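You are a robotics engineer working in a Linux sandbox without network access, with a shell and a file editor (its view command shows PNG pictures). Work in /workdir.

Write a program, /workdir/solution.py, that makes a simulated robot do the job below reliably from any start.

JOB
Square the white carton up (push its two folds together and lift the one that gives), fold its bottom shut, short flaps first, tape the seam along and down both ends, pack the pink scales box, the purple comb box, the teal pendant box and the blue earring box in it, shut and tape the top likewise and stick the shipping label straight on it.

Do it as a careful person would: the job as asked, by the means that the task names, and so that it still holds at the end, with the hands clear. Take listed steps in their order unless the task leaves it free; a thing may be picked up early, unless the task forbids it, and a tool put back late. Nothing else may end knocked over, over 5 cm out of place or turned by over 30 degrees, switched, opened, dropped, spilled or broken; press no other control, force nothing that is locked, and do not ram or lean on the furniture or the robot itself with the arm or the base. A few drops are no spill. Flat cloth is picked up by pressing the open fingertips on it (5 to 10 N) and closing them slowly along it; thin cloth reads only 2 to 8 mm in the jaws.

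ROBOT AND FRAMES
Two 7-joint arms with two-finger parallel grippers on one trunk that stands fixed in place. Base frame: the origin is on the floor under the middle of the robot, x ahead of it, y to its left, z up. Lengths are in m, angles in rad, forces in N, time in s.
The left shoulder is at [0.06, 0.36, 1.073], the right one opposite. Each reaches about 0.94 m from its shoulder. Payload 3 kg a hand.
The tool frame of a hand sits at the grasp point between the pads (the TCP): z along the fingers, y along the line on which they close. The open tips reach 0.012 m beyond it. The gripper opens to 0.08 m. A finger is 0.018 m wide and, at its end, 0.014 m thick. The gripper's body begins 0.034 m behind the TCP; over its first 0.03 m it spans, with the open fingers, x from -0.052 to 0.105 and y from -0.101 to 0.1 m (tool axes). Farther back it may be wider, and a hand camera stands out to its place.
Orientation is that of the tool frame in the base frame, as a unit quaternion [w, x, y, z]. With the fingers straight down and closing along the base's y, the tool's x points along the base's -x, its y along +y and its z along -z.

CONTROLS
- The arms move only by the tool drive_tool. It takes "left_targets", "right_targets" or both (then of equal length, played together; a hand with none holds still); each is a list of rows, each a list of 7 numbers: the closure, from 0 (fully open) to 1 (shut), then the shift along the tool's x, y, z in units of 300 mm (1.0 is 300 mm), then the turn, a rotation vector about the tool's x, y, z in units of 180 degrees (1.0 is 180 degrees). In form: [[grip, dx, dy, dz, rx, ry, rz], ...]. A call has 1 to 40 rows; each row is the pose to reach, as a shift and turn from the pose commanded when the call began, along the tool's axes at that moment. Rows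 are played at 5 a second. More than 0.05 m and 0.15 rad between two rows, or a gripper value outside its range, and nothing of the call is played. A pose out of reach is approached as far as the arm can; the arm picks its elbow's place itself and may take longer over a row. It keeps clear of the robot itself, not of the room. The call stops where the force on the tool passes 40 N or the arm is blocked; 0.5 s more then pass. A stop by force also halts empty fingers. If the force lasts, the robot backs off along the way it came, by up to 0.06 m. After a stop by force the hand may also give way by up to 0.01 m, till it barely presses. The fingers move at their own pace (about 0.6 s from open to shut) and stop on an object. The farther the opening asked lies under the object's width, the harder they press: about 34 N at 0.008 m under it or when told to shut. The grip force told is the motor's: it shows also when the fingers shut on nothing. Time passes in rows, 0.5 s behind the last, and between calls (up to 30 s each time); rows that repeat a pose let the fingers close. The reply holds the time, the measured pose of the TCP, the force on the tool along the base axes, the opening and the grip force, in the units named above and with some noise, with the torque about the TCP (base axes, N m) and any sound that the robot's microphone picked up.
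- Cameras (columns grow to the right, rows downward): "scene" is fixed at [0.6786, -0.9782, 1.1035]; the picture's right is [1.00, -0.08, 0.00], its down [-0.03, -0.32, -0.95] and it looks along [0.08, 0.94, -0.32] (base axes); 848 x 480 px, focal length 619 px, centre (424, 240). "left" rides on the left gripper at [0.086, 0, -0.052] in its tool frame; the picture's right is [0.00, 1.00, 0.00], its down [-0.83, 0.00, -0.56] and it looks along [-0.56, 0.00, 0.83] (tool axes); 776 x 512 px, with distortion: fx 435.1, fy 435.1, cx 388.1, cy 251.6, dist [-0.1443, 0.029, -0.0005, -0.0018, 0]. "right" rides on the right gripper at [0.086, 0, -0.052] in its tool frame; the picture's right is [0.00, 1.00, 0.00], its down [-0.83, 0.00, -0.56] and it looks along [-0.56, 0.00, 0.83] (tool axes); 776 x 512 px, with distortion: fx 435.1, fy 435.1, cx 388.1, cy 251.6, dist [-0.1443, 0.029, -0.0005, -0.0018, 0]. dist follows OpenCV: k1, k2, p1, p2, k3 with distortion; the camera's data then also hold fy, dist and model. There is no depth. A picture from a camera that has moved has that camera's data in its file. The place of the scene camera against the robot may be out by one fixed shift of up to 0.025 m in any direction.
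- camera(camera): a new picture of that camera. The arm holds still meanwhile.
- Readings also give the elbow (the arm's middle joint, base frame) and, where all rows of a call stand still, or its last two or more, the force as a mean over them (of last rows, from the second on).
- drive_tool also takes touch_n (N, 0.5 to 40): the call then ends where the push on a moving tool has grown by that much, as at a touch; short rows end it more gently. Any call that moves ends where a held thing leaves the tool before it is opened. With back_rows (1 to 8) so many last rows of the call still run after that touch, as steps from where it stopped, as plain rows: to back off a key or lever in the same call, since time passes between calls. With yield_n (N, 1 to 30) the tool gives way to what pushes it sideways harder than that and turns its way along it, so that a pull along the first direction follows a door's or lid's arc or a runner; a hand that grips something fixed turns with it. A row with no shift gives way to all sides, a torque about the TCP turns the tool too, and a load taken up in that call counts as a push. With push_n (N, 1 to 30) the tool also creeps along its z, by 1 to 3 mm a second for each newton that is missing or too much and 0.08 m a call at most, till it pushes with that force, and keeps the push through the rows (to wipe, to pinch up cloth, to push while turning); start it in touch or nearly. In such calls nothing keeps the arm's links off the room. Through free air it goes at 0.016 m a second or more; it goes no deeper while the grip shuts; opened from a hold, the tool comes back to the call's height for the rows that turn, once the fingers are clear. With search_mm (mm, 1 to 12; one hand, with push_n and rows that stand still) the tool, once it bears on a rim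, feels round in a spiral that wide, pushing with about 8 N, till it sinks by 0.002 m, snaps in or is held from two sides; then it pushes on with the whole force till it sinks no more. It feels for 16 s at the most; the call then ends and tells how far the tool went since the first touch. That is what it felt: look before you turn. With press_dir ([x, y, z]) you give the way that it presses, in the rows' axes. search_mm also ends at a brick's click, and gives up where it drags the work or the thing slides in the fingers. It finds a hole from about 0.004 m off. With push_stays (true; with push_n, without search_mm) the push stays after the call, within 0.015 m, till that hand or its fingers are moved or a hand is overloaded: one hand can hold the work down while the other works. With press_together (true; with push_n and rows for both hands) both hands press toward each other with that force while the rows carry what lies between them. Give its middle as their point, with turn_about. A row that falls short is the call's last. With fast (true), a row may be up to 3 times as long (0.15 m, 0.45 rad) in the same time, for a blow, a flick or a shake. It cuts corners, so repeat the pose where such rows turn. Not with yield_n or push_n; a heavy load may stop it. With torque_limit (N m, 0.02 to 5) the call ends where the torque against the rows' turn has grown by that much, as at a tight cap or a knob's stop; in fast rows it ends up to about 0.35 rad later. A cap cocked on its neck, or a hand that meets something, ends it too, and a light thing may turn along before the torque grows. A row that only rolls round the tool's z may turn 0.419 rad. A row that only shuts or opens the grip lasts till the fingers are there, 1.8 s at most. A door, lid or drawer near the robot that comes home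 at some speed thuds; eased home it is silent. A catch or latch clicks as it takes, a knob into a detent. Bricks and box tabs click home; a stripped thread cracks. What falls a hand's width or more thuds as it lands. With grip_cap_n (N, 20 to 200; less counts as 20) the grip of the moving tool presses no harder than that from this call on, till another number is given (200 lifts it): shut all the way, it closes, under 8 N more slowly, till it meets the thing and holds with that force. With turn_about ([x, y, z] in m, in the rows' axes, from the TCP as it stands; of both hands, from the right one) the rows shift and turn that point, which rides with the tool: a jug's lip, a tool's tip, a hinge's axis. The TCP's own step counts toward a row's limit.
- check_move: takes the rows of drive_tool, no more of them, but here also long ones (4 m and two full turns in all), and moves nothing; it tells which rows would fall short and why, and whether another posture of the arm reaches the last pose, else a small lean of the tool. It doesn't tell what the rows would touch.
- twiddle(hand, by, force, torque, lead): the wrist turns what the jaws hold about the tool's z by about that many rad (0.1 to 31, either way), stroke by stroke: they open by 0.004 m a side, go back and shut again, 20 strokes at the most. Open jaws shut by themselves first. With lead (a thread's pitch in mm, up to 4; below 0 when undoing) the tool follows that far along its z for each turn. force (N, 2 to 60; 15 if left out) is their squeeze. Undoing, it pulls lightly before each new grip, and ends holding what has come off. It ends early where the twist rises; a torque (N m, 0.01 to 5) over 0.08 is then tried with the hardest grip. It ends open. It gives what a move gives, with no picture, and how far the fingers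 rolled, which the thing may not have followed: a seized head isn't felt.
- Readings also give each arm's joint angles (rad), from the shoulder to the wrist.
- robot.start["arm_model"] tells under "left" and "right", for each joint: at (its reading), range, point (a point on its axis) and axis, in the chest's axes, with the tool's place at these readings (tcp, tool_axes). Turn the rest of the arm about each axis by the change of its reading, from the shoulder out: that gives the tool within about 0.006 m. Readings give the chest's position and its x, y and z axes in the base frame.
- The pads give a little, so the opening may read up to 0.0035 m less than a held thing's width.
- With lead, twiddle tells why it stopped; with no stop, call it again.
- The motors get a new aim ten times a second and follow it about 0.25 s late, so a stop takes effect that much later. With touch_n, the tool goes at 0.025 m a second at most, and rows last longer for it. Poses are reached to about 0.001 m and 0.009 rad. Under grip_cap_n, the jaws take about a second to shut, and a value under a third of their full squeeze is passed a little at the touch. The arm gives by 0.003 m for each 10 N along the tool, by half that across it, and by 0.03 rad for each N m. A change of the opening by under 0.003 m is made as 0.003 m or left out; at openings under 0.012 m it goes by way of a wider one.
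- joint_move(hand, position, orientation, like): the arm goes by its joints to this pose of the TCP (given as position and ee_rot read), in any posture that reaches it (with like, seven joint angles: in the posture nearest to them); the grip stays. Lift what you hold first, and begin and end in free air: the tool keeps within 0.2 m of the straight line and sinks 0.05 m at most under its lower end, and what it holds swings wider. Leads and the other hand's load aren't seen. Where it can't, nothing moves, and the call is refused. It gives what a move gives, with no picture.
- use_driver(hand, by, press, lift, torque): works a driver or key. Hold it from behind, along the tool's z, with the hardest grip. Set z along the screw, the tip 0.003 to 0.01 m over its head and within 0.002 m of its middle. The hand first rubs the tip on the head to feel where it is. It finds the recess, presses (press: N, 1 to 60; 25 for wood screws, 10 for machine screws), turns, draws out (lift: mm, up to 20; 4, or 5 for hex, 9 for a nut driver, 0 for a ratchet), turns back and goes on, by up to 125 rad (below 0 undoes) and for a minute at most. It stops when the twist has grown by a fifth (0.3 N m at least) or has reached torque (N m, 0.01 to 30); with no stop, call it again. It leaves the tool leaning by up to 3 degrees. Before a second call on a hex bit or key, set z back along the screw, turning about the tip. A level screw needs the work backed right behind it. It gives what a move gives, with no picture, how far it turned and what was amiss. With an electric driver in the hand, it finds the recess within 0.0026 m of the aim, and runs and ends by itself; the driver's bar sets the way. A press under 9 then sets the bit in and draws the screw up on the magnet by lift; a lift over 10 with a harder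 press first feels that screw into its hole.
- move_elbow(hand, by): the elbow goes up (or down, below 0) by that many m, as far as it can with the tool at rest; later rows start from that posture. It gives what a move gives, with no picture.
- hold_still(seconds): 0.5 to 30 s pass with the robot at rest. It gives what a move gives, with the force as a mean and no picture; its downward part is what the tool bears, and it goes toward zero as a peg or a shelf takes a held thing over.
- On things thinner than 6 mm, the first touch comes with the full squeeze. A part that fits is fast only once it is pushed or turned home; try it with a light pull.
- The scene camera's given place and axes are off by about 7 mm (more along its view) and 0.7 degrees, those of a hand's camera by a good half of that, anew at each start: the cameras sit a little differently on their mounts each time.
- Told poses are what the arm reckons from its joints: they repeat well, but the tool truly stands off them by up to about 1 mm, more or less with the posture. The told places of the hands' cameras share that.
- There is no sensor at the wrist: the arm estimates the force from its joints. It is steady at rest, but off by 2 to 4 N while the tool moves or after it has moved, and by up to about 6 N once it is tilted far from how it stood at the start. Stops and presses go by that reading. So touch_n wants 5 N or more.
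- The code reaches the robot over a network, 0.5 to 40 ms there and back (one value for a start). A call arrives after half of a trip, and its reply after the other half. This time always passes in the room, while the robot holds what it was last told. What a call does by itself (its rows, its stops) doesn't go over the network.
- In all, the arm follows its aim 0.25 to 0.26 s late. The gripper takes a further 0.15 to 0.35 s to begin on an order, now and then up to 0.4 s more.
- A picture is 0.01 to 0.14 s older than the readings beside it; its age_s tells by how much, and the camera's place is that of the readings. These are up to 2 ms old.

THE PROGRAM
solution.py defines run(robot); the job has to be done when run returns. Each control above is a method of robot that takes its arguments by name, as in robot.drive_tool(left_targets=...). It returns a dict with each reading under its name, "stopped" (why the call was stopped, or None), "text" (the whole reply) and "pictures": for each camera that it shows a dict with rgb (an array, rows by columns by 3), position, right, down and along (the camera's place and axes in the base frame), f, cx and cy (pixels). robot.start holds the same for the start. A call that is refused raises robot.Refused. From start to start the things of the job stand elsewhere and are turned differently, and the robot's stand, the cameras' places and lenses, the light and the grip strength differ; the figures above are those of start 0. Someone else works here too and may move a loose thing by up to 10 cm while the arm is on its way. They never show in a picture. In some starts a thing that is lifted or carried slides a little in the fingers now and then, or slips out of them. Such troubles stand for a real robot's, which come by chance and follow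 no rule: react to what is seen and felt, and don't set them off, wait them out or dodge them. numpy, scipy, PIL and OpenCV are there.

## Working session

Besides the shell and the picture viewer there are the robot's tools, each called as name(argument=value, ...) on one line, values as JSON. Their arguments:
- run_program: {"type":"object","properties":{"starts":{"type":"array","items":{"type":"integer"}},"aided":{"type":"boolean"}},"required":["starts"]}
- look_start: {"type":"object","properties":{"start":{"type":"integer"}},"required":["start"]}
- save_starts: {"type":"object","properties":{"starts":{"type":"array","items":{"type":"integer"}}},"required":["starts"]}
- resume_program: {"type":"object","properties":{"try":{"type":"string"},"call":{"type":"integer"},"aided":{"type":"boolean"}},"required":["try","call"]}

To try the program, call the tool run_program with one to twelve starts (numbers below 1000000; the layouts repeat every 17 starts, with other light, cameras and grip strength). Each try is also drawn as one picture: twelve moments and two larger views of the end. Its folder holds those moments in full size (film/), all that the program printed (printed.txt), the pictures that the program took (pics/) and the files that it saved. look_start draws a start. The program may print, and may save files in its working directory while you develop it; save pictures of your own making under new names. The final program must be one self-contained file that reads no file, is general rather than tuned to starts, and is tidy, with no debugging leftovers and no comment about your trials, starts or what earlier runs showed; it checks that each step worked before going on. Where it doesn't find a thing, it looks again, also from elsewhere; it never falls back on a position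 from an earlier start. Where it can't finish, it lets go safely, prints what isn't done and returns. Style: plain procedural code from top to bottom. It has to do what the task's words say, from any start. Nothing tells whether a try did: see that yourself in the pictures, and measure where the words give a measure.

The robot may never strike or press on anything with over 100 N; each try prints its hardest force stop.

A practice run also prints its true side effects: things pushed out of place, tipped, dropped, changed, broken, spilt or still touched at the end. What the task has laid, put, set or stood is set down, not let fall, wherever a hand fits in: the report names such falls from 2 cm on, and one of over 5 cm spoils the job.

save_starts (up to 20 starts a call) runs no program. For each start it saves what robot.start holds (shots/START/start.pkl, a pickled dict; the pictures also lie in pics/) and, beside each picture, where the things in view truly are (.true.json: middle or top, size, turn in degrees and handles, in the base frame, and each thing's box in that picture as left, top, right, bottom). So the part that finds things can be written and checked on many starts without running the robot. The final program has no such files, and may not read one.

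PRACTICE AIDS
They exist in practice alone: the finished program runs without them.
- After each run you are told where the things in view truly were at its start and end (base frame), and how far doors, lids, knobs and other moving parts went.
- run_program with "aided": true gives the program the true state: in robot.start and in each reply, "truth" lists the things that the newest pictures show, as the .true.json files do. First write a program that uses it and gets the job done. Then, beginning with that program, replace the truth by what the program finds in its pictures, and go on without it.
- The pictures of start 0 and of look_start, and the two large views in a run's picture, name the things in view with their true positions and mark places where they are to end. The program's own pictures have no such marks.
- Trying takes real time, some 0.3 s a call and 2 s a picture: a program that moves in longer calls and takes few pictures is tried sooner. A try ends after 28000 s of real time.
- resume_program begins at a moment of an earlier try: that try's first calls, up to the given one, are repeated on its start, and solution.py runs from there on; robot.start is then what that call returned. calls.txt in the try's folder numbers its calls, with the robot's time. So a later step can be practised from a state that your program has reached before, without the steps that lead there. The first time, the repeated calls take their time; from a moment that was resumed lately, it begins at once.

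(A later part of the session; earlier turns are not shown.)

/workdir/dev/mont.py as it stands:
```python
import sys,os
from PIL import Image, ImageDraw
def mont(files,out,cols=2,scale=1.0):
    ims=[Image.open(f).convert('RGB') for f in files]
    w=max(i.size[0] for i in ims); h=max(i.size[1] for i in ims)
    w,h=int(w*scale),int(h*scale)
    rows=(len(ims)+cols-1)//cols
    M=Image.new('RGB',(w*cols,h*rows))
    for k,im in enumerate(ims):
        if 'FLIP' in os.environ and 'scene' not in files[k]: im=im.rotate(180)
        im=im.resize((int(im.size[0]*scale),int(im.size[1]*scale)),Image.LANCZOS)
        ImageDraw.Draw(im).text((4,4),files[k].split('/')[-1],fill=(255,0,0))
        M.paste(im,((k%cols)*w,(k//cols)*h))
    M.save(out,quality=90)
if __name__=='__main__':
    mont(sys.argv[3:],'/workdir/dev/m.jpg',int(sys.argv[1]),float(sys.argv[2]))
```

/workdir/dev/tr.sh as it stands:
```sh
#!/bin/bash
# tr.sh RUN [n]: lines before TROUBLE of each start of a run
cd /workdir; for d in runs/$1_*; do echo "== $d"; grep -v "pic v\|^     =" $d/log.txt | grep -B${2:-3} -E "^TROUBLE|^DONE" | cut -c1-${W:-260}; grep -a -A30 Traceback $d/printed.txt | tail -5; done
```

```bash
cd /workdir; W=200 dev/tr.sh 059 5 | grep -A7 -E "start(6|8|11)$" | grep -v "start0\|start3\|start13"; echo; grep -v "pic v\|^     =\|   see\|carton seen" runs/059_start11/log.txt | awk '/ l\[/{match($0,/ l\[[^]]*\] F\[[^]]*\] w[0-9]+ e[-0-9]+,[0-9]+/); s=substr($0,RSTART,RLENGTH); gsub(/ F\[[^]]*\] w[0-9]+/,"",s); n=split($3,a,"/"); if (a[n]!=p) print $1,a[n],s; p=a[n]}' | awk '{printf "%s%s", $0, (NR%3?" | ":"\n")}' | tr -d ',' | tail -32
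```

```text
== runs/059_start11
165 t346 recover_gun/put_gun_back:952 r[670, -624, 775] F[0, 0, -2] w22 e-42,124 TOUCH
166 t348 put_gun_back/grip:168 r[670, -624, 775] F[1, 0, 0] w50 e-42,124
167 t349 recover_gun/put_gun_back:955 r[670, -623, 968] F[0, 1, -1] w50 e-40,133
168 t350 park/travel:187 l[581, 219, 1080] F[-1, 0, -1] w64 e31,139
169 t354 locate_carton/travel:187 l[609, 185, 1014] F[1, -2, 0] w64 e44,136 r[660, -534, 951] F[1, 0, -1] w50 e-42,131 the left forearm leant on something, up to 15 N stops so far: 1 stopped in row 13
TROUBLE the arm stopped: stopped in row 13 (left hand): the arm was blocked (forearm on something outside); the commanded pose is now the measured one [('<lambda>', 1170), ('tape_seam', 1092), ('true_
--
== runs/059_start6
   carton seen [ 0.6454 -0.1405] 0.4
254 t565 seam_taped/travel:187 l[525, -141, 1099] F[0, 0, 0] w80 e14,130
256 t568 park/travel:187 l[580, 220, 1080] F[0, 1, 1] w80 e30,139
#### STEP 4 turn the carton over at call 256 t568 real 560
258 t571 locate_carton/travel:187 l[610, 183, 1014] F[2, 1, 3] w80 e44,136 r[645, -420, 930] F[0, 3, 2] w50 e-47,125 the left forearm leant on something, up to 17 N stops so far: 1 stopped in row 14 (
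TROUBLE the arm stopped: stopped in row 14 (left hand): the arm was blocked (forearm on something outside); the commanded pose is now the measured one [('turn_over', 856), ('locate_carton', 1256), ('l
== runs/059_start8
199 t442 put_gun_back/grip:168 r[731, -625, 780] F[0, -1, 1] w50 e-49,121
200 t443 tape_seam/put_gun_back:955 r[729, -622, 969] F[0, -1, 0] w50 e-46,129
201 t447 park/travel:187 l[579, 220, 1083] F[0, -1, -1] w64 e30,139
202 t448 travel/settle:176 l[580, 219, 1080] F[0, 0, -1] w64 e30,139
203 t452 locate_carton/travel:187 l[608, 181, 1013] F[1, 0, -1] w64 e42,136 r[690, -530, 950] F[0, 0, -1] w50 e-48,129 the left forearm leant on something, up to 42 N hardest press of base, trunk or a
TROUBLE the arm stopped: stopped in row 15 (left hand): the arm was blocked (forearm on something outside); the commanded pose is now the measured one [('<lambda>', 1170), ('tape_seam', 1092), ('true_

1 survey:454  l[549 301 1080] e36140 | 8 grip:168  l[620 120 1080] e31137 | 9 travel:187  l[764 17 816] e23114
11 drag_box:600  l[762 19 786] e23112 | 12 drag_box:601  l[763 19 777] e23112 | 13 drag_box:603  l[823 218 776] e32113
14 drag_box:605  l[823 220 823] e32116 | 15 travel:187  l[740 220 980] e33130 | 16 settle:176  l[740 219 981] e33130
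18 grip:168  l[740 218 981] e33130 | 19 travel:187  l[672 -160 840] e15116 | 20 settle:176  l[671 -159 840] e15116
21 lay_out:732  l[671 -159 778] e14112 | 22 lay_out:733  l[671 -159 765] e14111 | 25 lay_out:735  l[623 -126 765] e16119
26 travel:187  l[600 -90 1000] e22130 | 30 grip:168  l[600 -90 1000] e22130 | 31 travel:187  l[629 -128 840] e16122
32 lay_out:732  l[629 -128 779] e15119 | 33 lay_out:733  l[628 -128 765] e15118 | 36 lay_out:735  l[623 -121 764] e15119
37 travel:187  l[600 -85 1000] e23130 | 40 grip:168  l[600 -85 1000] e23130 | 41 travel:187  l[646 -51 812] e18123
44 press_folds:798  l[645 -52 767] e17120 | 45 press_folds:799  l[646 -51 754] e17119 | 46 press_folds:801  l[645 -57 754] e17119
50 follow:770  l[646 -46 825] e24125 | 53 open_tube:778  l[646 -48 931] e35126 | 54 open_tube:779  l[646 -48 931] e35126
55 follow:770  l[646 -88 955] e34125 | 58 open_tube:783  l[646 -165 967] e30121 | 60 open_tube:785  l[646 -136 966] e32123
61 travel:187  l[646 13 930] e39125 | 65 grip:168  l[646 13 930] e39125 | 66 carry_carton:829  l[647 -124 914] e33118
67 carry_carton:830  l[647 -153 914] e31117 | 68 carry_carton:832  l[648 -160 917] e31117 | 72 carry_carton:837  l[697 -37 881] e36117
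73 carry_carton:838  l[696 -36 878] e36117 | 74 carry_carton:839  l[695 -16 879] e37117 | 75 carry_carton:840  l[695 24 926] e39121
77 tuck_elbow:182  l[696 24 927] e31124 | 78 travel:187  l[645 142 931] e35129 | 82 grip:168  l[645 142 931] e35129
83 fold_short_flaps:871  l[464 13 1077] e34140 | 84 fold_short_flaps:872  l[453 -133 1054] e24137 | 85 fold_short_flaps:873  l[452 -133 1011] e22136
86 fold_short_flaps:874  l[510 -134 962] e17132 | 87 fold_short_flaps:876  l[496 -134 903] e14130 | 88 fold_short_flaps:878  l[509 -134 1039] e20135
89 fold_short_flaps:879  l[494 2 1058] e34139 | 90 grip:168  l[494 2 1057] e34139 | 91 fold_long_flaps:891  l[619 -28 995] e20132
92 fold_long_flaps:894  l[621 -69 990] e19130 | 93 fold_long_flaps:897  l[618 -36 994] e20132 | 94 travel:187  l[642 140 929] e25126
95 settle:176  l[643 140 930] e25126 | 99 grip:168  l[643 140 930] e25126 | 100 fold_short_flaps:871  l[468 8 1077] e37140
101 fold_short_flaps:872  l[457 -139 1052] e23137 | 102 fold_short_flaps:873  l[458 -138 1010] e21136 | 103 fold_short_flaps:874  l[514 -138 958] e16132
104 fold_short_flaps:876  l[504 -138 909] e14130 | 105 fold_short_flaps:878  l[515 -137 1037] e19134 | 106 fold_short_flaps:879  l[499 -1 1056] e33139
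107 grip:168  l[499 -1 1056] e33139 | 108 fold_long_flaps:891  l[624 -31 994] e20132 | 109 fold_long_flaps:894  l[623 -84 983] e18130
111 fold_long_flaps:897  l[623 -36 994] e20131 | 113 travel:187  l[649 139 930] e25126 | 114 settle:176  l[648 139 930] e25126
117 grip:168  l[648 139 930] e25126 | 118 carry_carton:829  l[662 -21 914] e19123 | 119 carry_carton:830  l[659 -51 914] e18123
120 carry_carton:832  l[659 -57 916] e18123 | 124 carry_carton:837  l[645 -36 918] e19126 | 125 carry_carton:838  l[645 -36 916] e19125
126 carry_carton:839  l[644 -15 916] e19126 | 127 carry_carton:840  l[644 26 963] e22129 | 128 travel:187  l[644 142 929] e25126
129 settle:176  l[645 142 930] e25126 | 132 grip:168  l[645 142 930] e25126 | 133 travel:187  l[577 -138 1035] e12129
134 settle:176  l[578 -137 1034] e12129 | 135 hold_flaps:976  l[578 -138 952] e10126 | 136 hold_flaps:977  l[578 -138 946] e10126
150 travel:187  l[581 220 1083] e30139 | 151 settle:176  l[581 219 1080] e30139 | 168 travel:187  l[581 219 1080] e31139
```

```bash
cd /workdir && f(){ grep -v "pic v\|^     = gun\|   see" runs/059_start$1/log.txt | sed -n "/$2/,/$3/p" | sed 's/ e-\?[0-9]*,[0-9]*//g; s/^\([0-9]*\) t[0-9]* [a-z_]*\//\1 /' | cut -c1-150; }; f 3 "handle" "TROUBLE" | head -24; for s in 6 8; do echo == $s; f $s "handle" "TROUBLE" | grep -E "handle|roll|withdraw|left the" | head -28; done
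```

```text
   handle [ -2.   0. -17.] 0.125 plate 15 [-47.  17.   5.]
128 bring_gun:983 r[808, -479, 792] F[-2, 0, -5] w22
129 bring_gun:984 r[723, -429, 957] F[0, 0, -6] w22
130 bring_gun:984 r[724, -435, 963] F[0, 1, -3] w22
131 bring_gun:985 r[808, -143, 980] F[0, -2, -4] w22
     = C[.644 -.054 .877] y-179.0 t90 Bb=89 fb=89 lb=90 lw=90 rb=90
   handle [ -2.   0. -10.] 0.223 plate 19 [-48.  18.  18.]
133 roll:1005 r[808, -150, 1070] F[-1, -2, -4] w22
134 settle:176 r[810, -151, 1071] F[0, 0, -5] w22
135 roll:1005 r[797, -151, 1071] F[4, 0, -4] w22
     = C[.643 -.054 .877] y-179.0 t90 Bb=89 fb=89 lb=90 lw=90 rb=90; gun[.819 -.144 1.021] y0.0 t90
136 roll:1005 r[795, -151, 1071] F[5, -1, -3] w22
137 roll:1005 r[794, -151, 1117] F[3, -1, -5] w22
138 withdraw_gun:993 r[759, -361, 1059] F[-1, -2, 0] w24 heard: thud stops so far: 1, the hardest at 40 N stopped in row 10 (right hand): the force on
     = C[.643 -.054 .877] y-179.0 t90 Bb=86 fb=86 lb=90 lw=90 rb=90; gun[.767 -.433 .769] y174.0 t178
TROUBLE the arm stopped: stopped in row 10 (right hand): the force on the tool passed its limit at 40 N (the readings are from after the stop); the co
== 6
   handle [ -2.   0. -19.] 0.109 plate 6 [-44.  19.   5.]
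   handle [ -2.   0. -18.] 0.124 plate 7 [-46.  18.   4.]
172 roll:1005 r[810, -141, 1070] F[0, 3, -2] w22
174 roll:1005 r[798, -141, 1072] F[3, 1, -3] w22
175 roll:1005 r[797, -142, 1072] F[4, 2, -2] w22
176 roll:1005 r[796, -141, 1118] F[0, 2, 0] w22
177 withdraw_gun:993 r[723, -435, 963] F[-1, 2, -3] w22
178 withdraw_gun:994 r[714, -436, 792] F[-1, 0, -1] w22
   handle [ -2.   0. -18.] 0.115 plate 10 [-45.  18.   6.]
   handle [ -2.   0. -17.] 0.128 plate 6 [-46.  17.   5.]
216 roll:1005 r[811, -138, 1069] F[-1, 2, -2] w22
218 roll:1005 r[798, -140, 1072] F[0, 2, -2] w22
219 roll:1005 r[796, -140, 1071] F[4, 0, -1] w22 heard: rip
220 roll:1005 r[795, -140, 1072] F[4, 0, -1] w22
221 roll:1005 r[795, -139, 1119] F[1, 1, -2] w22 heard: rip
222 roll:1005 r[745, -140, 1132] F[2, 2, 0] w22 heard: rip
223 roll:1005 r[741, -140, 1132] F[0, 2, 1] w22
224 roll:1005 r[740, -140, 1131] F[-1, 2, 6] w22 heard: rip
225 roll:1005 r[700, -140, 1131] F[1, 2, 4] w22 heard: rip, rip
230 roll:1005 r[565, -141, 1114] F[0, 3, 1] w22 heard: rip, rip, rip
231 roll:1005 r[565, -141, 1114] F[0, 3, 1] w22
232 roll:1005 r[564, -141, 1113] F[0, 2, 5] w22
233 roll:1005 r[484, -142, 1101] F[0, 2, 3] w22 heard: rip, rip
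234 roll:1005 r[484, -142, 1101] F[0, 2, 3] w22
235 roll:1005 r[407, -142, 1090] F[1, 2, 2] w22 heard: rip, rip
236 roll:1005 r[374, -142, 1062] F[-1, 0, -3] w22
237 roll:1005 r[376, -143, 1058] F[-4, -1, -1] w22 heard: rip
238 roll:1005 r[378, -142, 1057] F[-5, 0, -2] w22
== 8
   handle [-1.  0. -8.] 0.126 plate 14 [-47.  17.   7.]
95 bring_gun:984 r[717, -430, 839] F[0, 0, -1] w0 stopped in row 27 (right hand): the held thing left the tool; the commanded pose is now the measured
   handle [-1.  0. -8.] 0.131 plate 14 [-47.  17.   6.]
   handle [-1.  0. -3.] 0.25 plate 21 [-49.  18.  15.]
145 roll:1005 r[812, -145, 1072] F[0, 1, -5] w22
147 roll:1005 r[797, -143, 1071] F[2, 1, -6] w22
148 roll:1005 r[796, -143, 1071] F[4, 2, -6] w22
149 roll:1005 r[794, -144, 1071] F[4, 2, -6] w22
150 roll:1005 r[792, -143, 1071] F[5, 3, -6] w22
151 roll:1005 r[791, -143, 1118] F[3, 2, -5] w22
152 withdraw_gun:993 r[724, -435, 963] F[1, 3, -5] w22
153 withdraw_gun:994 r[716, -436, 791] F[2, 0, -3] w22
   handle [-1.  0. -8.] 0.133 plate 14 [-47.  16.   6.]
   handle [-1.  0. -3.] 0.249 plate 22 [-50.  17.  16.]
186 roll:1005 r[811, -141, 1070] F[0, 1, -4] w22
188 roll:1005 r[797, -143, 1072] F[2, 1, -5] w22
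189 roll:1005 r[796, -144, 1072] F[4, 2, -5] w22
190 roll:1005 r[793, -144, 1071] F[4, 1, -5] w22
191 roll:1005 r[792, -144, 1071] F[4, 2, -6] w22
192 roll:1005 r[790, -144, 1072] F[4, 2, -5] w22
193 roll:1005 r[788, -144, 1072] F[5, 2, -5] w22
194 roll:1005 r[788, -144, 1118] F[4, 2, -5] w22
195 withdraw_gun:993 r[724, -436, 964] F[0, 0, -4] w22
196 withdraw_gun:994 r[716, -438, 793] F[2, -2, -2] w22
```

```bash
cd /workdir && f(){ grep -v "pic v\|   see" runs/059_start$1/log.txt | sed -n "/$2/,/$3/p" | sed 's/ e-\?[0-9]*,[0-9]*//g; s/^\([0-9]*\) t[0-9]* [a-z_]*\//\1 /' | cut -c1-130; }; f 8 "^16[0-9] t.*hold_flaps" "^17" | tail -4;  f 8 "^186 " "^195 "; echo; for s in 0; do f $s "handle" "TROUBLE" | grep -E "hold_flaps|handle|roll|withdraw|left the" | awk '/withdraw/{c=0} /handle/{c=0} {c++; if(c<8) print}' | head -30; done; ls runs/059_start8/*handle*.png; python3 dev/mont.py 2 0.7 $(ls runs/059_start8/*handle*.png | tail -1) $(ls runs/059_start6/*handle*.png | tail -1) runs/059_start6/*seam_taped.png runs/059_start6/*scene_trouble.png
```

```text
168 travel:187 l[576, -146, 1034] F[-1, -1, 2] w64
169 hold_flaps:976 l[577, -146, 953] F[0, -4, 9] w63
     = C[.641 -.054 .876] y-178.0 t90 Bb=80 fb=81 lb=89 lw=90 rb=89
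170 hold_flaps:977 l[577, -147, 947] F[0, -2, 10] w63
186 roll:1005 r[811, -141, 1070] F[0, 1, -4] w22
     = C[.641 -.054 .876] y-178.0 t90 Bb=87 fb=88 lb=90 rb=90; gun[.832 -.137 1.019] y0.0 t90
187 settle:176 r[810, -143, 1072] F[0, 2, -5] w22
     = gun[.831 -.138 1.02] y-7.0 t89
188 roll:1005 r[797, -143, 1072] F[2, 1, -5] w22
     = gun[.819 -.139 1.021] y-6.0 t89
189 roll:1005 r[796, -144, 1072] F[4, 2, -5] w22
     = C[.641 -.054 .877] y-178.0 t90 Bb=87 fb=88 lb=90 rb=90; gun[.817 -.139 1.021] y-5.0 t89
190 roll:1005 r[793, -144, 1071] F[4, 1, -5] w22
     = C[.64 -.054 .876] y-178.0 t90 Bb=87 fb=88 lb=90 rb=90; gun[.816 -.139 1.02] y-5.0 t89
191 roll:1005 r[792, -144, 1071] F[4, 2, -6] w22
     = gun[.814 -.139 1.021] y-4.0 t89
192 roll:1005 r[790, -144, 1072] F[4, 2, -5] w22
     = gun[.813 -.14 1.021] y-3.0 t89
193 roll:1005 r[788, -144, 1072] F[5, 2, -5] w22
     = gun[.811 -.139 1.021] y-4.0 t89
194 roll:1005 r[788, -144, 1118] F[4, 2, -5] w22
     = C[.64 -.054 .876] y-178.0 t90 Bb=88 fb=88 lb=90 rb=90; gun[.811 -.139 1.067] y-5.0 t89
195 withdraw_gun:993 r[724, -436, 964] F[0, 0, -4] w22

   handle [-1.  0. -7.] 0.14 plate 20 [-46.  17.   5.]
   handle [-1.  0. -8.] 0.127 plate 12 [-46.  17.   4.]
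129 roll:1005 r[813, -140, 1070] F[-2, -1, -6] w22
130 roll:1005 r[799, -140, 1071] F[0, -2, -7] w22
131 roll:1005 r[798, -141, 1071] F[1, 1, -9] w22 heard: rip
132 roll:1005 r[796, -141, 1071] F[1, -1, -8] w22
133 roll:1005 r[795, -141, 1071] F[1, 0, -5] w22
134 roll:1005 r[792, -141, 1071] F[4, 2, -6] w22
155 withdraw_gun:993 r[724, -435, 963] F[-4, 1, -9] w22
156 withdraw_gun:994 r[715, -436, 790] F[0, -2, -5] w22
360 hold_flaps:976 l[574, -142, 870] F[-3, -2, 11] w63
361 hold_flaps:977 l[574, -142, 863] F[0, 0, 11] w63
   handle [-1.  0. -6.] 0.148 plate 15 [-45.  17.   5.]
   handle [-1.  0. -7.] 0.133 plate 11 [-45.  18.   5.]
378 roll:1005 r[808, -136, 987] F[-4, 0, -7] w22
379 roll:1005 r[795, -136, 988] F[-1, 0, -8] w22 heard: rip
380 roll:1005 r[793, -136, 988] F[1, 1, -7] w22
381 roll:1005 r[792, -136, 988] F[2, 0, -6] w22
382 roll:1005 r[791, -137, 1035] F[-1, -1, -7] w22 heard: rip, rip
383 roll:1005 r[742, -137, 1049] F[0, -2, -1] w22 heard: rip
404 withdraw_gun:993 r[723, -434, 963] F[-3, 2, -7] w22
405 withdraw_gun:994 r[715, -436, 791] F[0, -2, -4] w22
runs/059_start8/v017_right_see_handle.png
runs/059_start8/v028_right_see_handle.png
runs/059_start8/v029_right_see_handle.png
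runs/059_start8/v036_right_see_handle.png
runs/059_start8/v037_right_see_handle.png
```

View /workdir/dev/m.jpg

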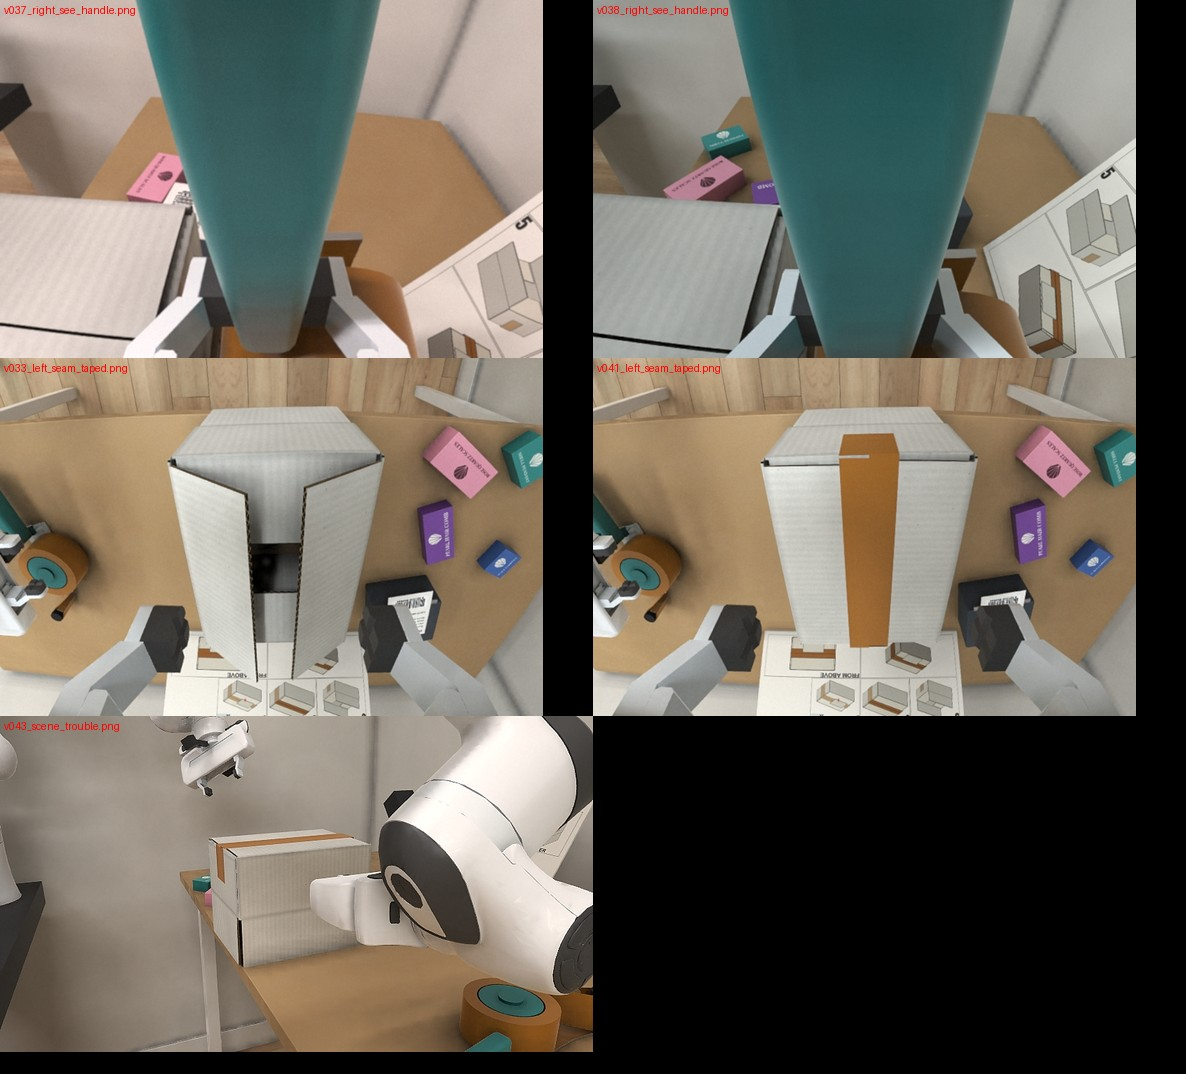

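```bash
cd /workdir && f(){ grep -v "pic v\|   see" runs/059_start$1/log.txt | sed -n "/$2/,/$3/p" | sed 's/ e-\?[0-9]*,[0-9]*//g; s/^\([0-9]*\) t[0-9]* [a-z_]*\//\1 /; s/; \(pink\|purple\|teal\|blue\|label\|gun\).*//; s/ w[0-9]*//g; s/fold_//; s/_flaps//' | cut -c1-130; }; f 13 "STEP 2" "TROUBLE" | grep -v "travel\|grip:\|settle" | head -46; echo; f 11 "STEP 2" "STEP 3" | grep -A1 "short:876\|long:89[4]" | head -20; grep -n "STEP 3" runs/059_start8/log.txt
```

```text
#### STEP 2 fold the bottom shut at call 64 t139 real 155
66 tuck_elbow:182 l[694, 24, 927] F[2, 3, -1] r[696, -300, 926] F[4, 2, -6] left hand out of reach, approached as far as the arm c
     = C[.644 -.051 .876] y-180.0 t90 
     = C[.644 -.051 .876] y-180.0 t90 lw=90
   carton seen [ 0.6409 -0.1399] -0.5
72 short:871 l[462, 12, 1076] F[3, 0, -1] r[760, -301, 1077] F[3, 1, -3]
73 short:872 l[450, -133, 1052] F[0, 2, -1] r[822, -146, 1076] F[2, 1, -4]
74 short:873 l[450, -134, 1010] F[0, 2, 3] r[824, -146, 1030] F[2, 2, -4]
75 short:874 l[509, -134, 961] F[3, 2, 6] r[772, -145, 972] F[-1, 3, 4]
     = C[.644 -.05 .876] y-180.0 t90 lb=60 lw=88 rb=60
76 short:876 l[494, -134, 901] F[7, 1, -1] r[788, -144, 900] F[-3, 1, -2]
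     = C[.632 -.05 .876] y-179.0 t90 lb=163 lw=93 rb=154
77 short:878 l[507, -134, 1038] F[0, 1, -2] r[772, -146, 1050] F[2, 2, -3]
     = C[.634 -.052 .876] y-177.0 t90 lb=88 lw=92 rb=82
78 short:879 l[492, 2, 1055] F[2, 0, -1] r[740, -282, 1058] F[4, 2, -4]
80 long:891 l[616, -29, 995] F[1, 2, 0] r[665, -251, 995] F[2, 1, -6]
81 long:894 l[620, -64, 990] F[1, 8, 0] r[668, -217, 991] F[1, -4, -2] TOUCH
     = C[.647 -.053 .876] y-179.0 t90 Bb=21 fb=22 lb=88 lw=90 rb=83
82 long:897 l[616, -37, 993] F[2, 0, -2] r[665, -243, 994] F[3, 1, -4]
     = C[.647 -.053 .876] y-179.0 t90 Bb=8 fb=8 lb=88 lw=90 rb=82
     = C[.647 -.053 .876] y-179.0 t90 Bb=8 fb=8 lb=88 rb=82
     = C[.647 -.053 .876] y-179.0 t90 Bb=8 fb=8 lw=90 rb=82
   carton seen [ 0.6453 -0.1409] 0.2
89 short:871 l[466, 9, 1077] F[0, 0, 0] r[767, -301, 1076] F[2, 3, -4]
90 short:872 l[455, -137, 1053] F[1, 3, 0] r[826, -145, 1075] F[2, 2, -3]
91 short:873 l[455, -137, 1010] F[2, 0, 0] r[828, -144, 1029] F[2, 2, -3]
92 short:874 l[511, -138, 958] F[0, 1, -1] r[776, -144, 967] F[2, 2, -2]
     = C[.648 -.054 .876] y-179.0 t90 Bb=6 fb=8 lw=90 rb=82
93 short:876 l[510, -137, 919] F[3, 1, 1] r[784, -141, 934] F[1, 0, 0] TOUCH
     = C[.649 -.053 .876] y-179.0 t90 Bb=6 fb=8 lw=88 rb=126
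94 short:878 l[512, -138, 1036] F[2, 2, -2] r[775, -144, 1048] F[0, 1, -2]
     = C[.645 -.054 .876] y-179.0 t90 Bb=6 fb=8 lw=88 rb=82
95 short:879 l[496, -3, 1055] F[0, 1, -1] r[745, -280, 1057] F[2, 2, -5]
   carton seen [ 0.6416 -0.1418] 0.4
102 short:871 l[461, 8, 1076] F[0, 1, -1] r[762, -301, 1076] F[3, 1, -3]
103 short:872 l[449, -139, 1052] F[0, 4, -1] r[822, -146, 1075] F[1, 2, -3]
104 short:873 l[450, -138, 1009] F[-1, 2, 0] r[822, -144, 1030] F[2, 2, -4]
105 short:874 l[506, -139, 957] F[-2, 0, 2] r[771, -145, 967] F[1, 2, -1]
     = C[.645 -.054 .876] y-179.0 t90 Bb=5 fb=8 lw=88 rb=82
106 short:876 l[505, -138, 919] F[1, 1, 1] r[779, -143, 933] F[1, 2, 0] TOUCH
     = C[.644 -.054 .876] y-179.0 t90 Bb=4 fb=8 lw=88 rb=127
107 short:878 l[508, -140, 1036] F[1, 2, -2] r[771, -144, 1048] F[2, 2, -4]
     = C[.642 -.055 .876] y-179.0 t90 Bb=4 fb=8 lw=88 rb=85
108 short:879 l[492, -4, 1055] F[2, 1, -1] r[742, -280, 1058] F[3, 1, -5]
TROUBLE the flaps do not fold down [('<lambda>', 1169), ('flaps', 906)]

87 short:876 l[496, -134, 903] F[4, -1, -1] r[790, -143, 899] F[-5, 1, 0]
     = C[.633 -.051 .876] y-179.0 t90 lb=161 lw=94 rb=154
--
92 long:894 l[621, -69, 990] F[3, 1, -1] r[668, -212, 990] F[1, -4, -1] TOUCH
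     = C[.65 -.052 .876] y-179.0 t90 Bb=26 fb=27 lb=86 lw=90 rb=85
--
104 short:876 l[504, -138, 909] F[6, -2, 15] r[795, -141, 904] F[-7, 2, 6]
     = C[.661 -.075 .876] y173.0 t90 Bb=78 Bt=10 fb=19 ft=2 lb=145 lw=94 rb=166
--
109 long:894 l[623, -84, 983] F[0, 1, 4] r[673, -197, 981] F[2, -3, 1]
     = C[.661 -.075 .876] y173.0 t90 Bb=60 Bt=3 fb=31 lb=87 lw=89 rb=93
110 long:894 l[624, -107, 944] F[2, -2, 3] r[674, -176, 948] F[-4, -1, 18]
     = C[.662 -.071 .876] y174.0 t90 Bb=86 fb=88 ft=2 lb=90 lw=88 rb=93
115:#### STEP 3 tape the bottom at call 73 t166 real 167
```

```bash
cd /workdir && cat src/a_geo.py src/b_move.py src/c_vis.py
```

```text
"""Squares a flat carton up, shuts and tapes its bottom, packs four boxes, shuts and tapes its top and labels it.

Lengths are in m and forces in N; angles are in degrees unless said otherwise. Poses are 4 x 4 matrices.
"""
import cv2
import numpy as np
from scipy.ndimage import map_coordinates
from scipy.optimize import minimize
from scipy.spatial.transform import Rotation

X, Y, Z = np.eye(3)
inv = np.linalg.inv
norm = np.linalg.norm


class Trouble(Exception):
    """A step did not go as it should."""


class Slipped(Trouble):
    """What a hand held has left its fingers."""


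# ---------------------------------------------------------------- geometry

def unit(v):
    return np.asarray(v, float) / norm(v)


def rot(axis, degrees):
    return Rotation.from_rotvec(unit(axis) * np.radians(degrees)).as_matrix()


def pose(p, R=np.eye(3)):
    T = np.eye(4)
    T[:3, :3], T[:3, 3] = R, p
    return T


def placed(x, y, z, yaw=0.0):
    return pose([x, y, z], rot(Z, yaw))


def raised(T, height):
    return pose(height * Z) @ T


def at_height(T, height):
    return raised(T, height - T[2, 3])


def yaw_of(T):
    return np.degrees(np.arctan2(T[1, 0], T[0, 0]))


def apply(T, points):
    return np.asarray(points, float) @ T[:3, :3].T + T[:3, 3]


def between(A, B, share):
    turn = Rotation.from_matrix(A[:3, :3].T @ B[:3, :3]).as_rotvec()
    return pose(A[:3, 3] + share * (B[:3, 3] - A[:3, 3]), A[:3, :3] @ Rotation.from_rotvec(share * turn).as_matrix())


def close(A, B, distance, angle):
    turn = Rotation.from_matrix(A[:3, :3].T @ B[:3, :3]).magnitude()
    return norm(A[:3, 3] - B[:3, 3]) < distance and np.degrees(turn) < angle


def axes(yaw=0.0, lean=0.0):
    """Tool axes: fingers down and camera toward the robot, turned by yaw, the fingers leant to the camera's side."""
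    return rot(Z, yaw) @ rot(Y, 180 + lean)


def tips(point, R, spot=(0, 0, 0.012)):
    """The tool pose with axes R that puts a spot of the fingers (in tool axes) on a point."""
    return pose(np.asarray(point) - R @ spot, R)


def to_numbers(T):
    """A tool pose as place, tilt from straight down and yaw (rad). Straight lines in these never wind the wrist up."""
    tilt = np.cross(-Z, T[:3, 2])
    tilt *= np.arccos(np.clip(-T[2, 2], -1, 1)) / max(norm(tilt), 1e-9)
    yaw = np.radians(yaw_of(Rotation.from_rotvec(-tilt).as_matrix() @ T[:3, :3] @ axes()))
    return np.r_[T[:3, 3], tilt[:2], (yaw + 3.6) % (2 * np.pi) - 3.6]


def to_pose(numbers):
    return pose(numbers[:3], Rotation.from_rotvec([*numbers[3:5], 0]).as_matrix() @ axes(np.degrees(numbers[5])))


# ---------------------------------------------------------------- moving

HANDS = ("left", "right")
SIDE = {"left": 1, "right": -1}
latest = {}  # the robot, and the newest of its readings
aims = {}  # the pose last asked of each hand
jaws = {}  # the opening last asked of each hand
sounds = []  # what the microphone has picked up


def ask(control, **arguments):
    try:
        latest.update(getattr(latest["robot"], control)(**arguments))
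    except latest["robot"].Refused as refusal:
        raise Trouble(f"the robot refused a move: {refusal}") from None
    for line in latest["text"].splitlines():
        if line.startswith("heard"):
            sounds.extend(line.replace(",", " ").split()[1:])


def tool(hand):
    w, x, y, z = latest[hand + "_ee_rot"]
    return pose(latest[hand + "_position"], Rotation.from_quat([x, y, z, w]).as_matrix())


def force(hand):
    return np.array(latest[hand + "_contact_force"])


def width(hand):
    return latest[hand + "_grip_width"]


def row(hand, T):
    change = inv(aims[hand]) @ T
    turn = Rotation.from_matrix(change[:3, :3]).as_rotvec()
    return np.r_[1 - jaws[hand] / 0.08, change[:3, 3] / 0.3, turn / np.pi].tolist()


def drive(paths, **options):
    """Plays one list of poses for each hand. Returns True if it ended at a touch that was asked for."""
    for first in range(0, max(map(len, paths.values())), 40):
        part = {hand: path[first:first + 40] for hand, path in paths.items()}
        ask("drive_tool", **{hand + "_targets": [row(hand, T) for T in path] for hand, path in part.items()}, **options)
        stop, short = latest["stopped"], "out of reach" in latest["text"]
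        for hand, path in part.items():
            aims[hand] = tool(hand) if stop or short else path[-1]
        if stop and "as much as was asked" in latest["text"]:
            return True
        if stop and "left the tool" in stop:
            raise Slipped("a held thing slipped out of the fingers")
        if stop or (short and not all(close(aims[hand], path[-1], 0.015, 4) for hand, path in part.items())):
            raise Trouble(f"the arm stopped: {stop or 'a pose is out of reach'}")
    return False


def move(left=None, right=None, step=0.04, turn=0.13, rest=0, **options):
    """Takes the hands through a pose or a list of poses, by at most step (m) and turn (rad) a row."""
    goals = {hand: [to_numbers(T) for T in [aims[hand], *np.reshape(goal, (-1, 4, 4))]]
             for hand, goal in zip(HANDS, (left, right)) if goal is not None}
    paths = {hand: [] for hand in goals}
    for k in range(1, max(map(len, goals.values()))):
        legs = {hand: (way[min(k, len(way)) - 1], way[min(k, len(way) - 1)]) for hand, way in goals.items()}
        rows = max(max(norm((b - a)[:3]) / step, (norm((b - a)[3:5]) + abs(b - a)[5]) / turn) for a, b in legs.values())
        for hand, (a, b) in legs.items():
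            paths[hand] += [to_pose(q) for q in np.linspace(a, b, int(rows + 1.999) + (rows < 0.001))[1:]]
    return drive({hand: path + path[-1:] * rest for hand, path in paths.items()}, **options)


def move_both(pairs, **options):
    return move([pair[0] for pair in pairs], [pair[1] for pair in pairs], **options)


def grip(left=None, right=None, **options):
    openings = {hand: opening for hand, opening in zip(HANDS, (left, right)) if opening is not None}
    jaws.update(openings)
    drive({hand: [aims[hand]] for hand in openings}, **options)


def settle(hand):
    """In free air, takes out what the arm's aim has drifted by at stops."""
    goal = aims[hand]
    if not close(goal, tool(hand), 0.0012, 0.6):
        aims[hand] = tool(hand)
        move(**{hand: goal}, rest=1)


def tuck_elbow():
    """Raises the left elbow if it has strayed outward, toward the room's wall."""
    if latest["left_elbow"][1] > 0.375:
        ask("move_elbow", hand="left", by=0.15)


def travel(height, **goals):
    """Takes hands up to a height, across and down to their goals in free air."""
    move(**{hand: [at_height(T, max(height, T[2, 3])) for T in (aims[hand], goal)] + [goal]
            for hand, goal in goals.items()}, rest=1)
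    for hand in goals:
        settle(hand)


def park(*hands):
    """Lifts hands clear of everything and takes them to their own side."""
    for hand in hands:
        travel(1.08, **{hand: pose([0.58, 0.35 * SIDE[hand] - 0.13, 1.08], axes())})


def reachable(hand, T):
    shoulder = latest["chest position"] + np.array([0.06, 0.36 * SIDE[hand], 0])
    return norm(apply(T, [0, 0, -0.21]) - shoulder) < 0.795


# ---------------------------------------------------------------- seeing

CAMERA = pose([0.0864, 0, -0.0522], rot(Y, -34.22) @ rot(Z, 90))
# Each hue begins at one colour and is full at another; colours are log(red / green), log(blue / green).
HUES = {"pink": ((0.09, 0.04), (0.23, 0.1)), "purple": ((0.105, 0.16), (0.27, 0.42)),
        "teal": ((0.12, -0.28), (-0.16, -0.19)), "blue": ((-0.08, 0.115), (-0.21, 0.3)),
        "brown": ((0.1, -0.2), (0.22, -0.44))}


def project(view, points):
    """The pixels (column, row) of points in the base frame; NaN behind the camera or far outside."""
    p = (points - view["eye"][:3, 3]) @ view["eye"][:3, :3]
    depth = np.where(p[..., 2] > 0.01, p[..., 2], np.nan)
    x, y = p[..., 0] / depth, p[..., 1] / depth
    r2 = x * x + y * y
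    k1, k2, p1, p2, k3 = view["dist"]
    k = np.where(r2 < 2.0, 1 + r2 * (k1 + r2 * (k2 + r2 * k3)), np.nan)
    return (view["cx"] + view["f"] * (x * k + 2 * p1 * x * y + p2 * (r2 + 2 * x * x)),
            view["cy"] + view["fy"] * (y * k + 2 * p2 * x * y + p1 * (r2 + 2 * y * y)))


def sample(view, layer, points):
    """A layer's values at the points; NaN outside the picture and behind the fingers."""
    u, v = np.nan_to_num(project(view, points), nan=-9.0)
    return map_coordinates(view[layer], [v, u], order=1, cval=np.nan)


def make_view(picture, opening, camera):
    """Turns a hand camera's picture into one layer per colour. The fingers' grey, as first seen, is the white."""
    view = {k: picture[k] for k in ("f", "fy", "cx", "cy", "dist")}
    told = pose(picture["position"], np.column_stack([picture[k] for k in ("right", "down", "along")]))
    view["tool"] = tool = told @ inv(CAMERA)
    view["eye"] = tool @ camera["mount"] @ CAMERA
    r, g, b = np.log(cv2.GaussianBlur(picture["rgb"].astype(np.float32), (0, 0), 0.8) + 4).transpose(2, 0, 1)
    view.update(red=r - g, yellow=b - g, light=g)
    greys = apply(tool, [[0.0096, side * (opening / 2 + y), z] for side in (1, -1)
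                         for y in (0.0105, 0.0115, 0.0125) for z in (-0.003, 0, 0.003)])
    u, v, light = (view[k] - camera.setdefault(k, np.nanmedian(sample(view, k, greys)))
                   for k in ("red", "yellow", "light"))
    fingers = np.zeros(g.shape, np.uint8)
    for side in (1, -1):
        corners = [[x, side * (opening / 2 + y), z] for x in (-0.011, 0.012)
                   for y, z in ((-0.002, 0.012), (0.016, 0.012), (-0.002, -0.04), (0.032, -0.03))]
        pixels = np.column_stack(project(view, apply(tool, corners)))
        cv2.fillConvexPoly(fingers, cv2.convexHull(np.int32(pixels[np.isfinite(pixels[:, 0])])), 1)
    hidden = np.where(fingers > 0, np.nan, 0)
    grey = np.clip(2 - np.hypot(u - 0.03, v + 0.04) / 0.1, 0, 1)
    view["pad"] = np.clip(np.median(g) + 0.3 - g, 0, 1)
    view["black"] = np.clip(-0.3 - light, 0, 0.7) / 0.7 + hidden
    view["white"] = grey * np.clip(light + 1.2, 0, 0.6) / 0.6 + hidden
    view["paper"] = grey * np.clip(light + 0.7, 0, 0.7) / 0.7 + hidden
    for name, (begin, full) in HUES.items():
        (a, b), du, dv = np.subtract(full, begin), u - begin[0], v - begin[1]
        view[name] = np.clip((du * a + dv * b - 1.5 * abs(du * b - dv * a)) / (a * a + b * b), 0, 1) + hidden
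    return view


def prism(colour, corners, bottom, top, spacing=0.008):
    """An upright prism as points on its edges, each with the normals of the two faces that meet there."""
    a = np.array([[x, y, 0.0] for x, y in corners])
    b = np.roll(a, -1, axis=0)
    normals = [unit(np.cross(q - p, Z)) for p, q in zip(a, b)]
    points = []
    for i, (p, q) in enumerate(zip(a, b)):
        for start, end, other in ((p + top * Z, q + top * Z, Z), (p + bottom * Z, q + bottom * Z, -Z),
                                  (p + bottom * Z, p + top * Z, normals[i - 1])):
            n = round(norm(end - start) / spacing)
            points += [(start + (k + 0.5) / n * (end - start), normals[i], other) for k in range(n)]
    return (colour, *np.array(points).transpose(1, 0, 2))


def block(colour, size, middle=(0, 0, 0), spacing=0.008):
    (x, y, z), (a, b, c) = middle, np.asarray(size) / 2
    return prism(colour, [(x - a, y - b), (x + a, y - b), (x + a, y + b), (x - a, y + b)], z - c, z + c, spacing)


def drum(colour, x, y, radius, bottom, top):
    angles = np.linspace(0, 2 * np.pi, 20, endpoint=False)
    return prism(colour, np.column_stack([x + radius * np.cos(angles), y + radius * np.sin(angles)]), bottom, top,
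                 min(0.008, radius / 2))


def contrast(views, model, poses, reach):
    """For each pose, from 0 to 1: how much of the model's colour ends just at its outline."""
    R, t = poses[:, :3, :3], poses[:, None, :3, 3]
    total = seen = outline = 0
    for view in views:
        eye = (view["eye"][:3, 3] - t) @ R
        for colour, points, first, second in model:
            rim = (((eye - points) * first).sum(2) > 0) != (((eye - points) * second).sum(2) > 0)
            out = reach * (first + second) / (1 + (first * second).sum(1, keepdims=True))
            inside, outside = (sample(view, colour, p @ R.transpose(0, 2, 1) + t) for p in (points - out, points + out))
            valid = rim & np.isfinite(inside - outside)
            total = total + np.where(valid, inside - outside, 0).sum(1)
            seen, outline = seen + valid.sum(1), outline + rim.sum(1)
    return total / np.maximum(seen, 0.6 * outline / len(views))


def refine(views, model, T, reach, free=(0, 1, 5)):
    """The pose near T whose outline fits best, and how well. free: shifts along and turns about T's axes."""
    lever = max(norm(part[1], axis=1).max() for part in model)

    def moved(values):
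        change = np.zeros(6)
        change[list(free)] = values
        return T @ pose(change[:3], Rotation.from_rotvec(change[3:] / lever).as_matrix())

    fine = max(0.0003, 0.003 * min(norm(view["eye"][:3, 3] - T[:3, 3]) for view in views))
    best = np.zeros(len(free))
    for reach in np.geomspace(reach, fine, 4):
        simplex = best + reach * np.vstack([np.zeros(len(free)), np.eye(len(free))])
        best = minimize(lambda v: -sum(contrast(views, model, moved(v)[None], reach * s)[0] for s in (0.5, 1)), best,
                        method="Nelder-Mead",
                        options=dict(initial_simplex=simplex, xatol=reach / 12, fatol=1, maxfev=60 * len(free))).x
    return moved(best), contrast(views, model, moved(best)[None], 2 * fine)[0]


def search(views, model, middle, radius, yaws, step):
    """The best upright pose of the model within radius of middle, and how well it fits."""
    colour, points = model[0][:2]
    anchor = points.mean(0)
    offsets = np.arange(-radius, radius + 1e-6, step)
    spots = np.array([middle + x * X + y * Y + anchor[2] * Z for x in offsets for y in offsets])
    patch = np.array([[x, y, 0] for x in (-1, 0, 1) for y in (-1, 0, 1)]) * step * 1.5
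    filled = np.max([np.nan_to_num(sample(view, colour, spots[:, None] + patch)).mean(1) for view in views], axis=0)
    spots = spots[(filled > 0.3) | (norm((spots - middle)[:, :2], axis=1) < 2 * step)]
    turns = [rot(Z, yaw) for yaw in yaws]
    poses = np.array([pose(spot - R @ anchor, R) for spot in spots for R in turns])
    thinned = [(part[0], *(a[::max(1, len(a) // 80)] for a in part[1:])) for part in model]
    scores = np.concatenate([contrast(views, thinned, poses[i:i + 2000], step) for i in range(0, len(poses), 2000)])
    fits = []
    for _ in range(3):
        T = poses[scores.argmax()]
        fits.append(refine(views, model, T, step))
        scores[(norm(poses[:, :3, 3] - T[:3, 3], axis=1) < 2.5 * step) & (poses[:, :3, 0] @ T[:3, 0] > 0.9)] = -1
    return max(fits, key=lambda fit: fit[1])


def calibrate(pictures, opening):
    """Finds how a hand's camera sits on its mount from the edges of the dark finger pads."""
    camera = {"mount": np.eye(4)}
    views = [make_view(picture, opening, camera) for picture in pictures]
    view = dict(views[0], pad=np.min([view["pad"] for view in views], axis=0))
    edges = [(np.multiply([x, opening / 2 + y, z], [1, side, 1]), first, second)
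             for side in (1, -1) for k in np.linspace(0, 1, 6)
             for x, y, z, first, second in ((0.0096, 0.003 + 0.004 * k, 0.0094, X, Z),
                                            (-0.008, 0.001 + 0.005 * k, -0.0056, -X, -Z),
                                            (0.0096, 0.0091, 0.012 * k - 0.0046, X, side * Y),
                                            (0.013 * k - 0.0062, 0.0083, -0.0056, -Z, side * Y))]
    pads = [("pad", *np.array(edges).transpose(1, 0, 2))]
    steps = np.arange(-0.0135, 0.014, 0.0015)
    poses = np.array([view["tool"] @ pose([x, y, z]) for x in steps for y in steps for z in steps])
    seen, _ = refine([view], pads, poses[contrast([view], pads, poses, 0.0015).argmax()], 0.0015, (0, 1, 2, 3))
    camera = {"mount": inv(seen) @ view["tool"]}
    make_view(pictures[0], opening, camera)
    return camera
```

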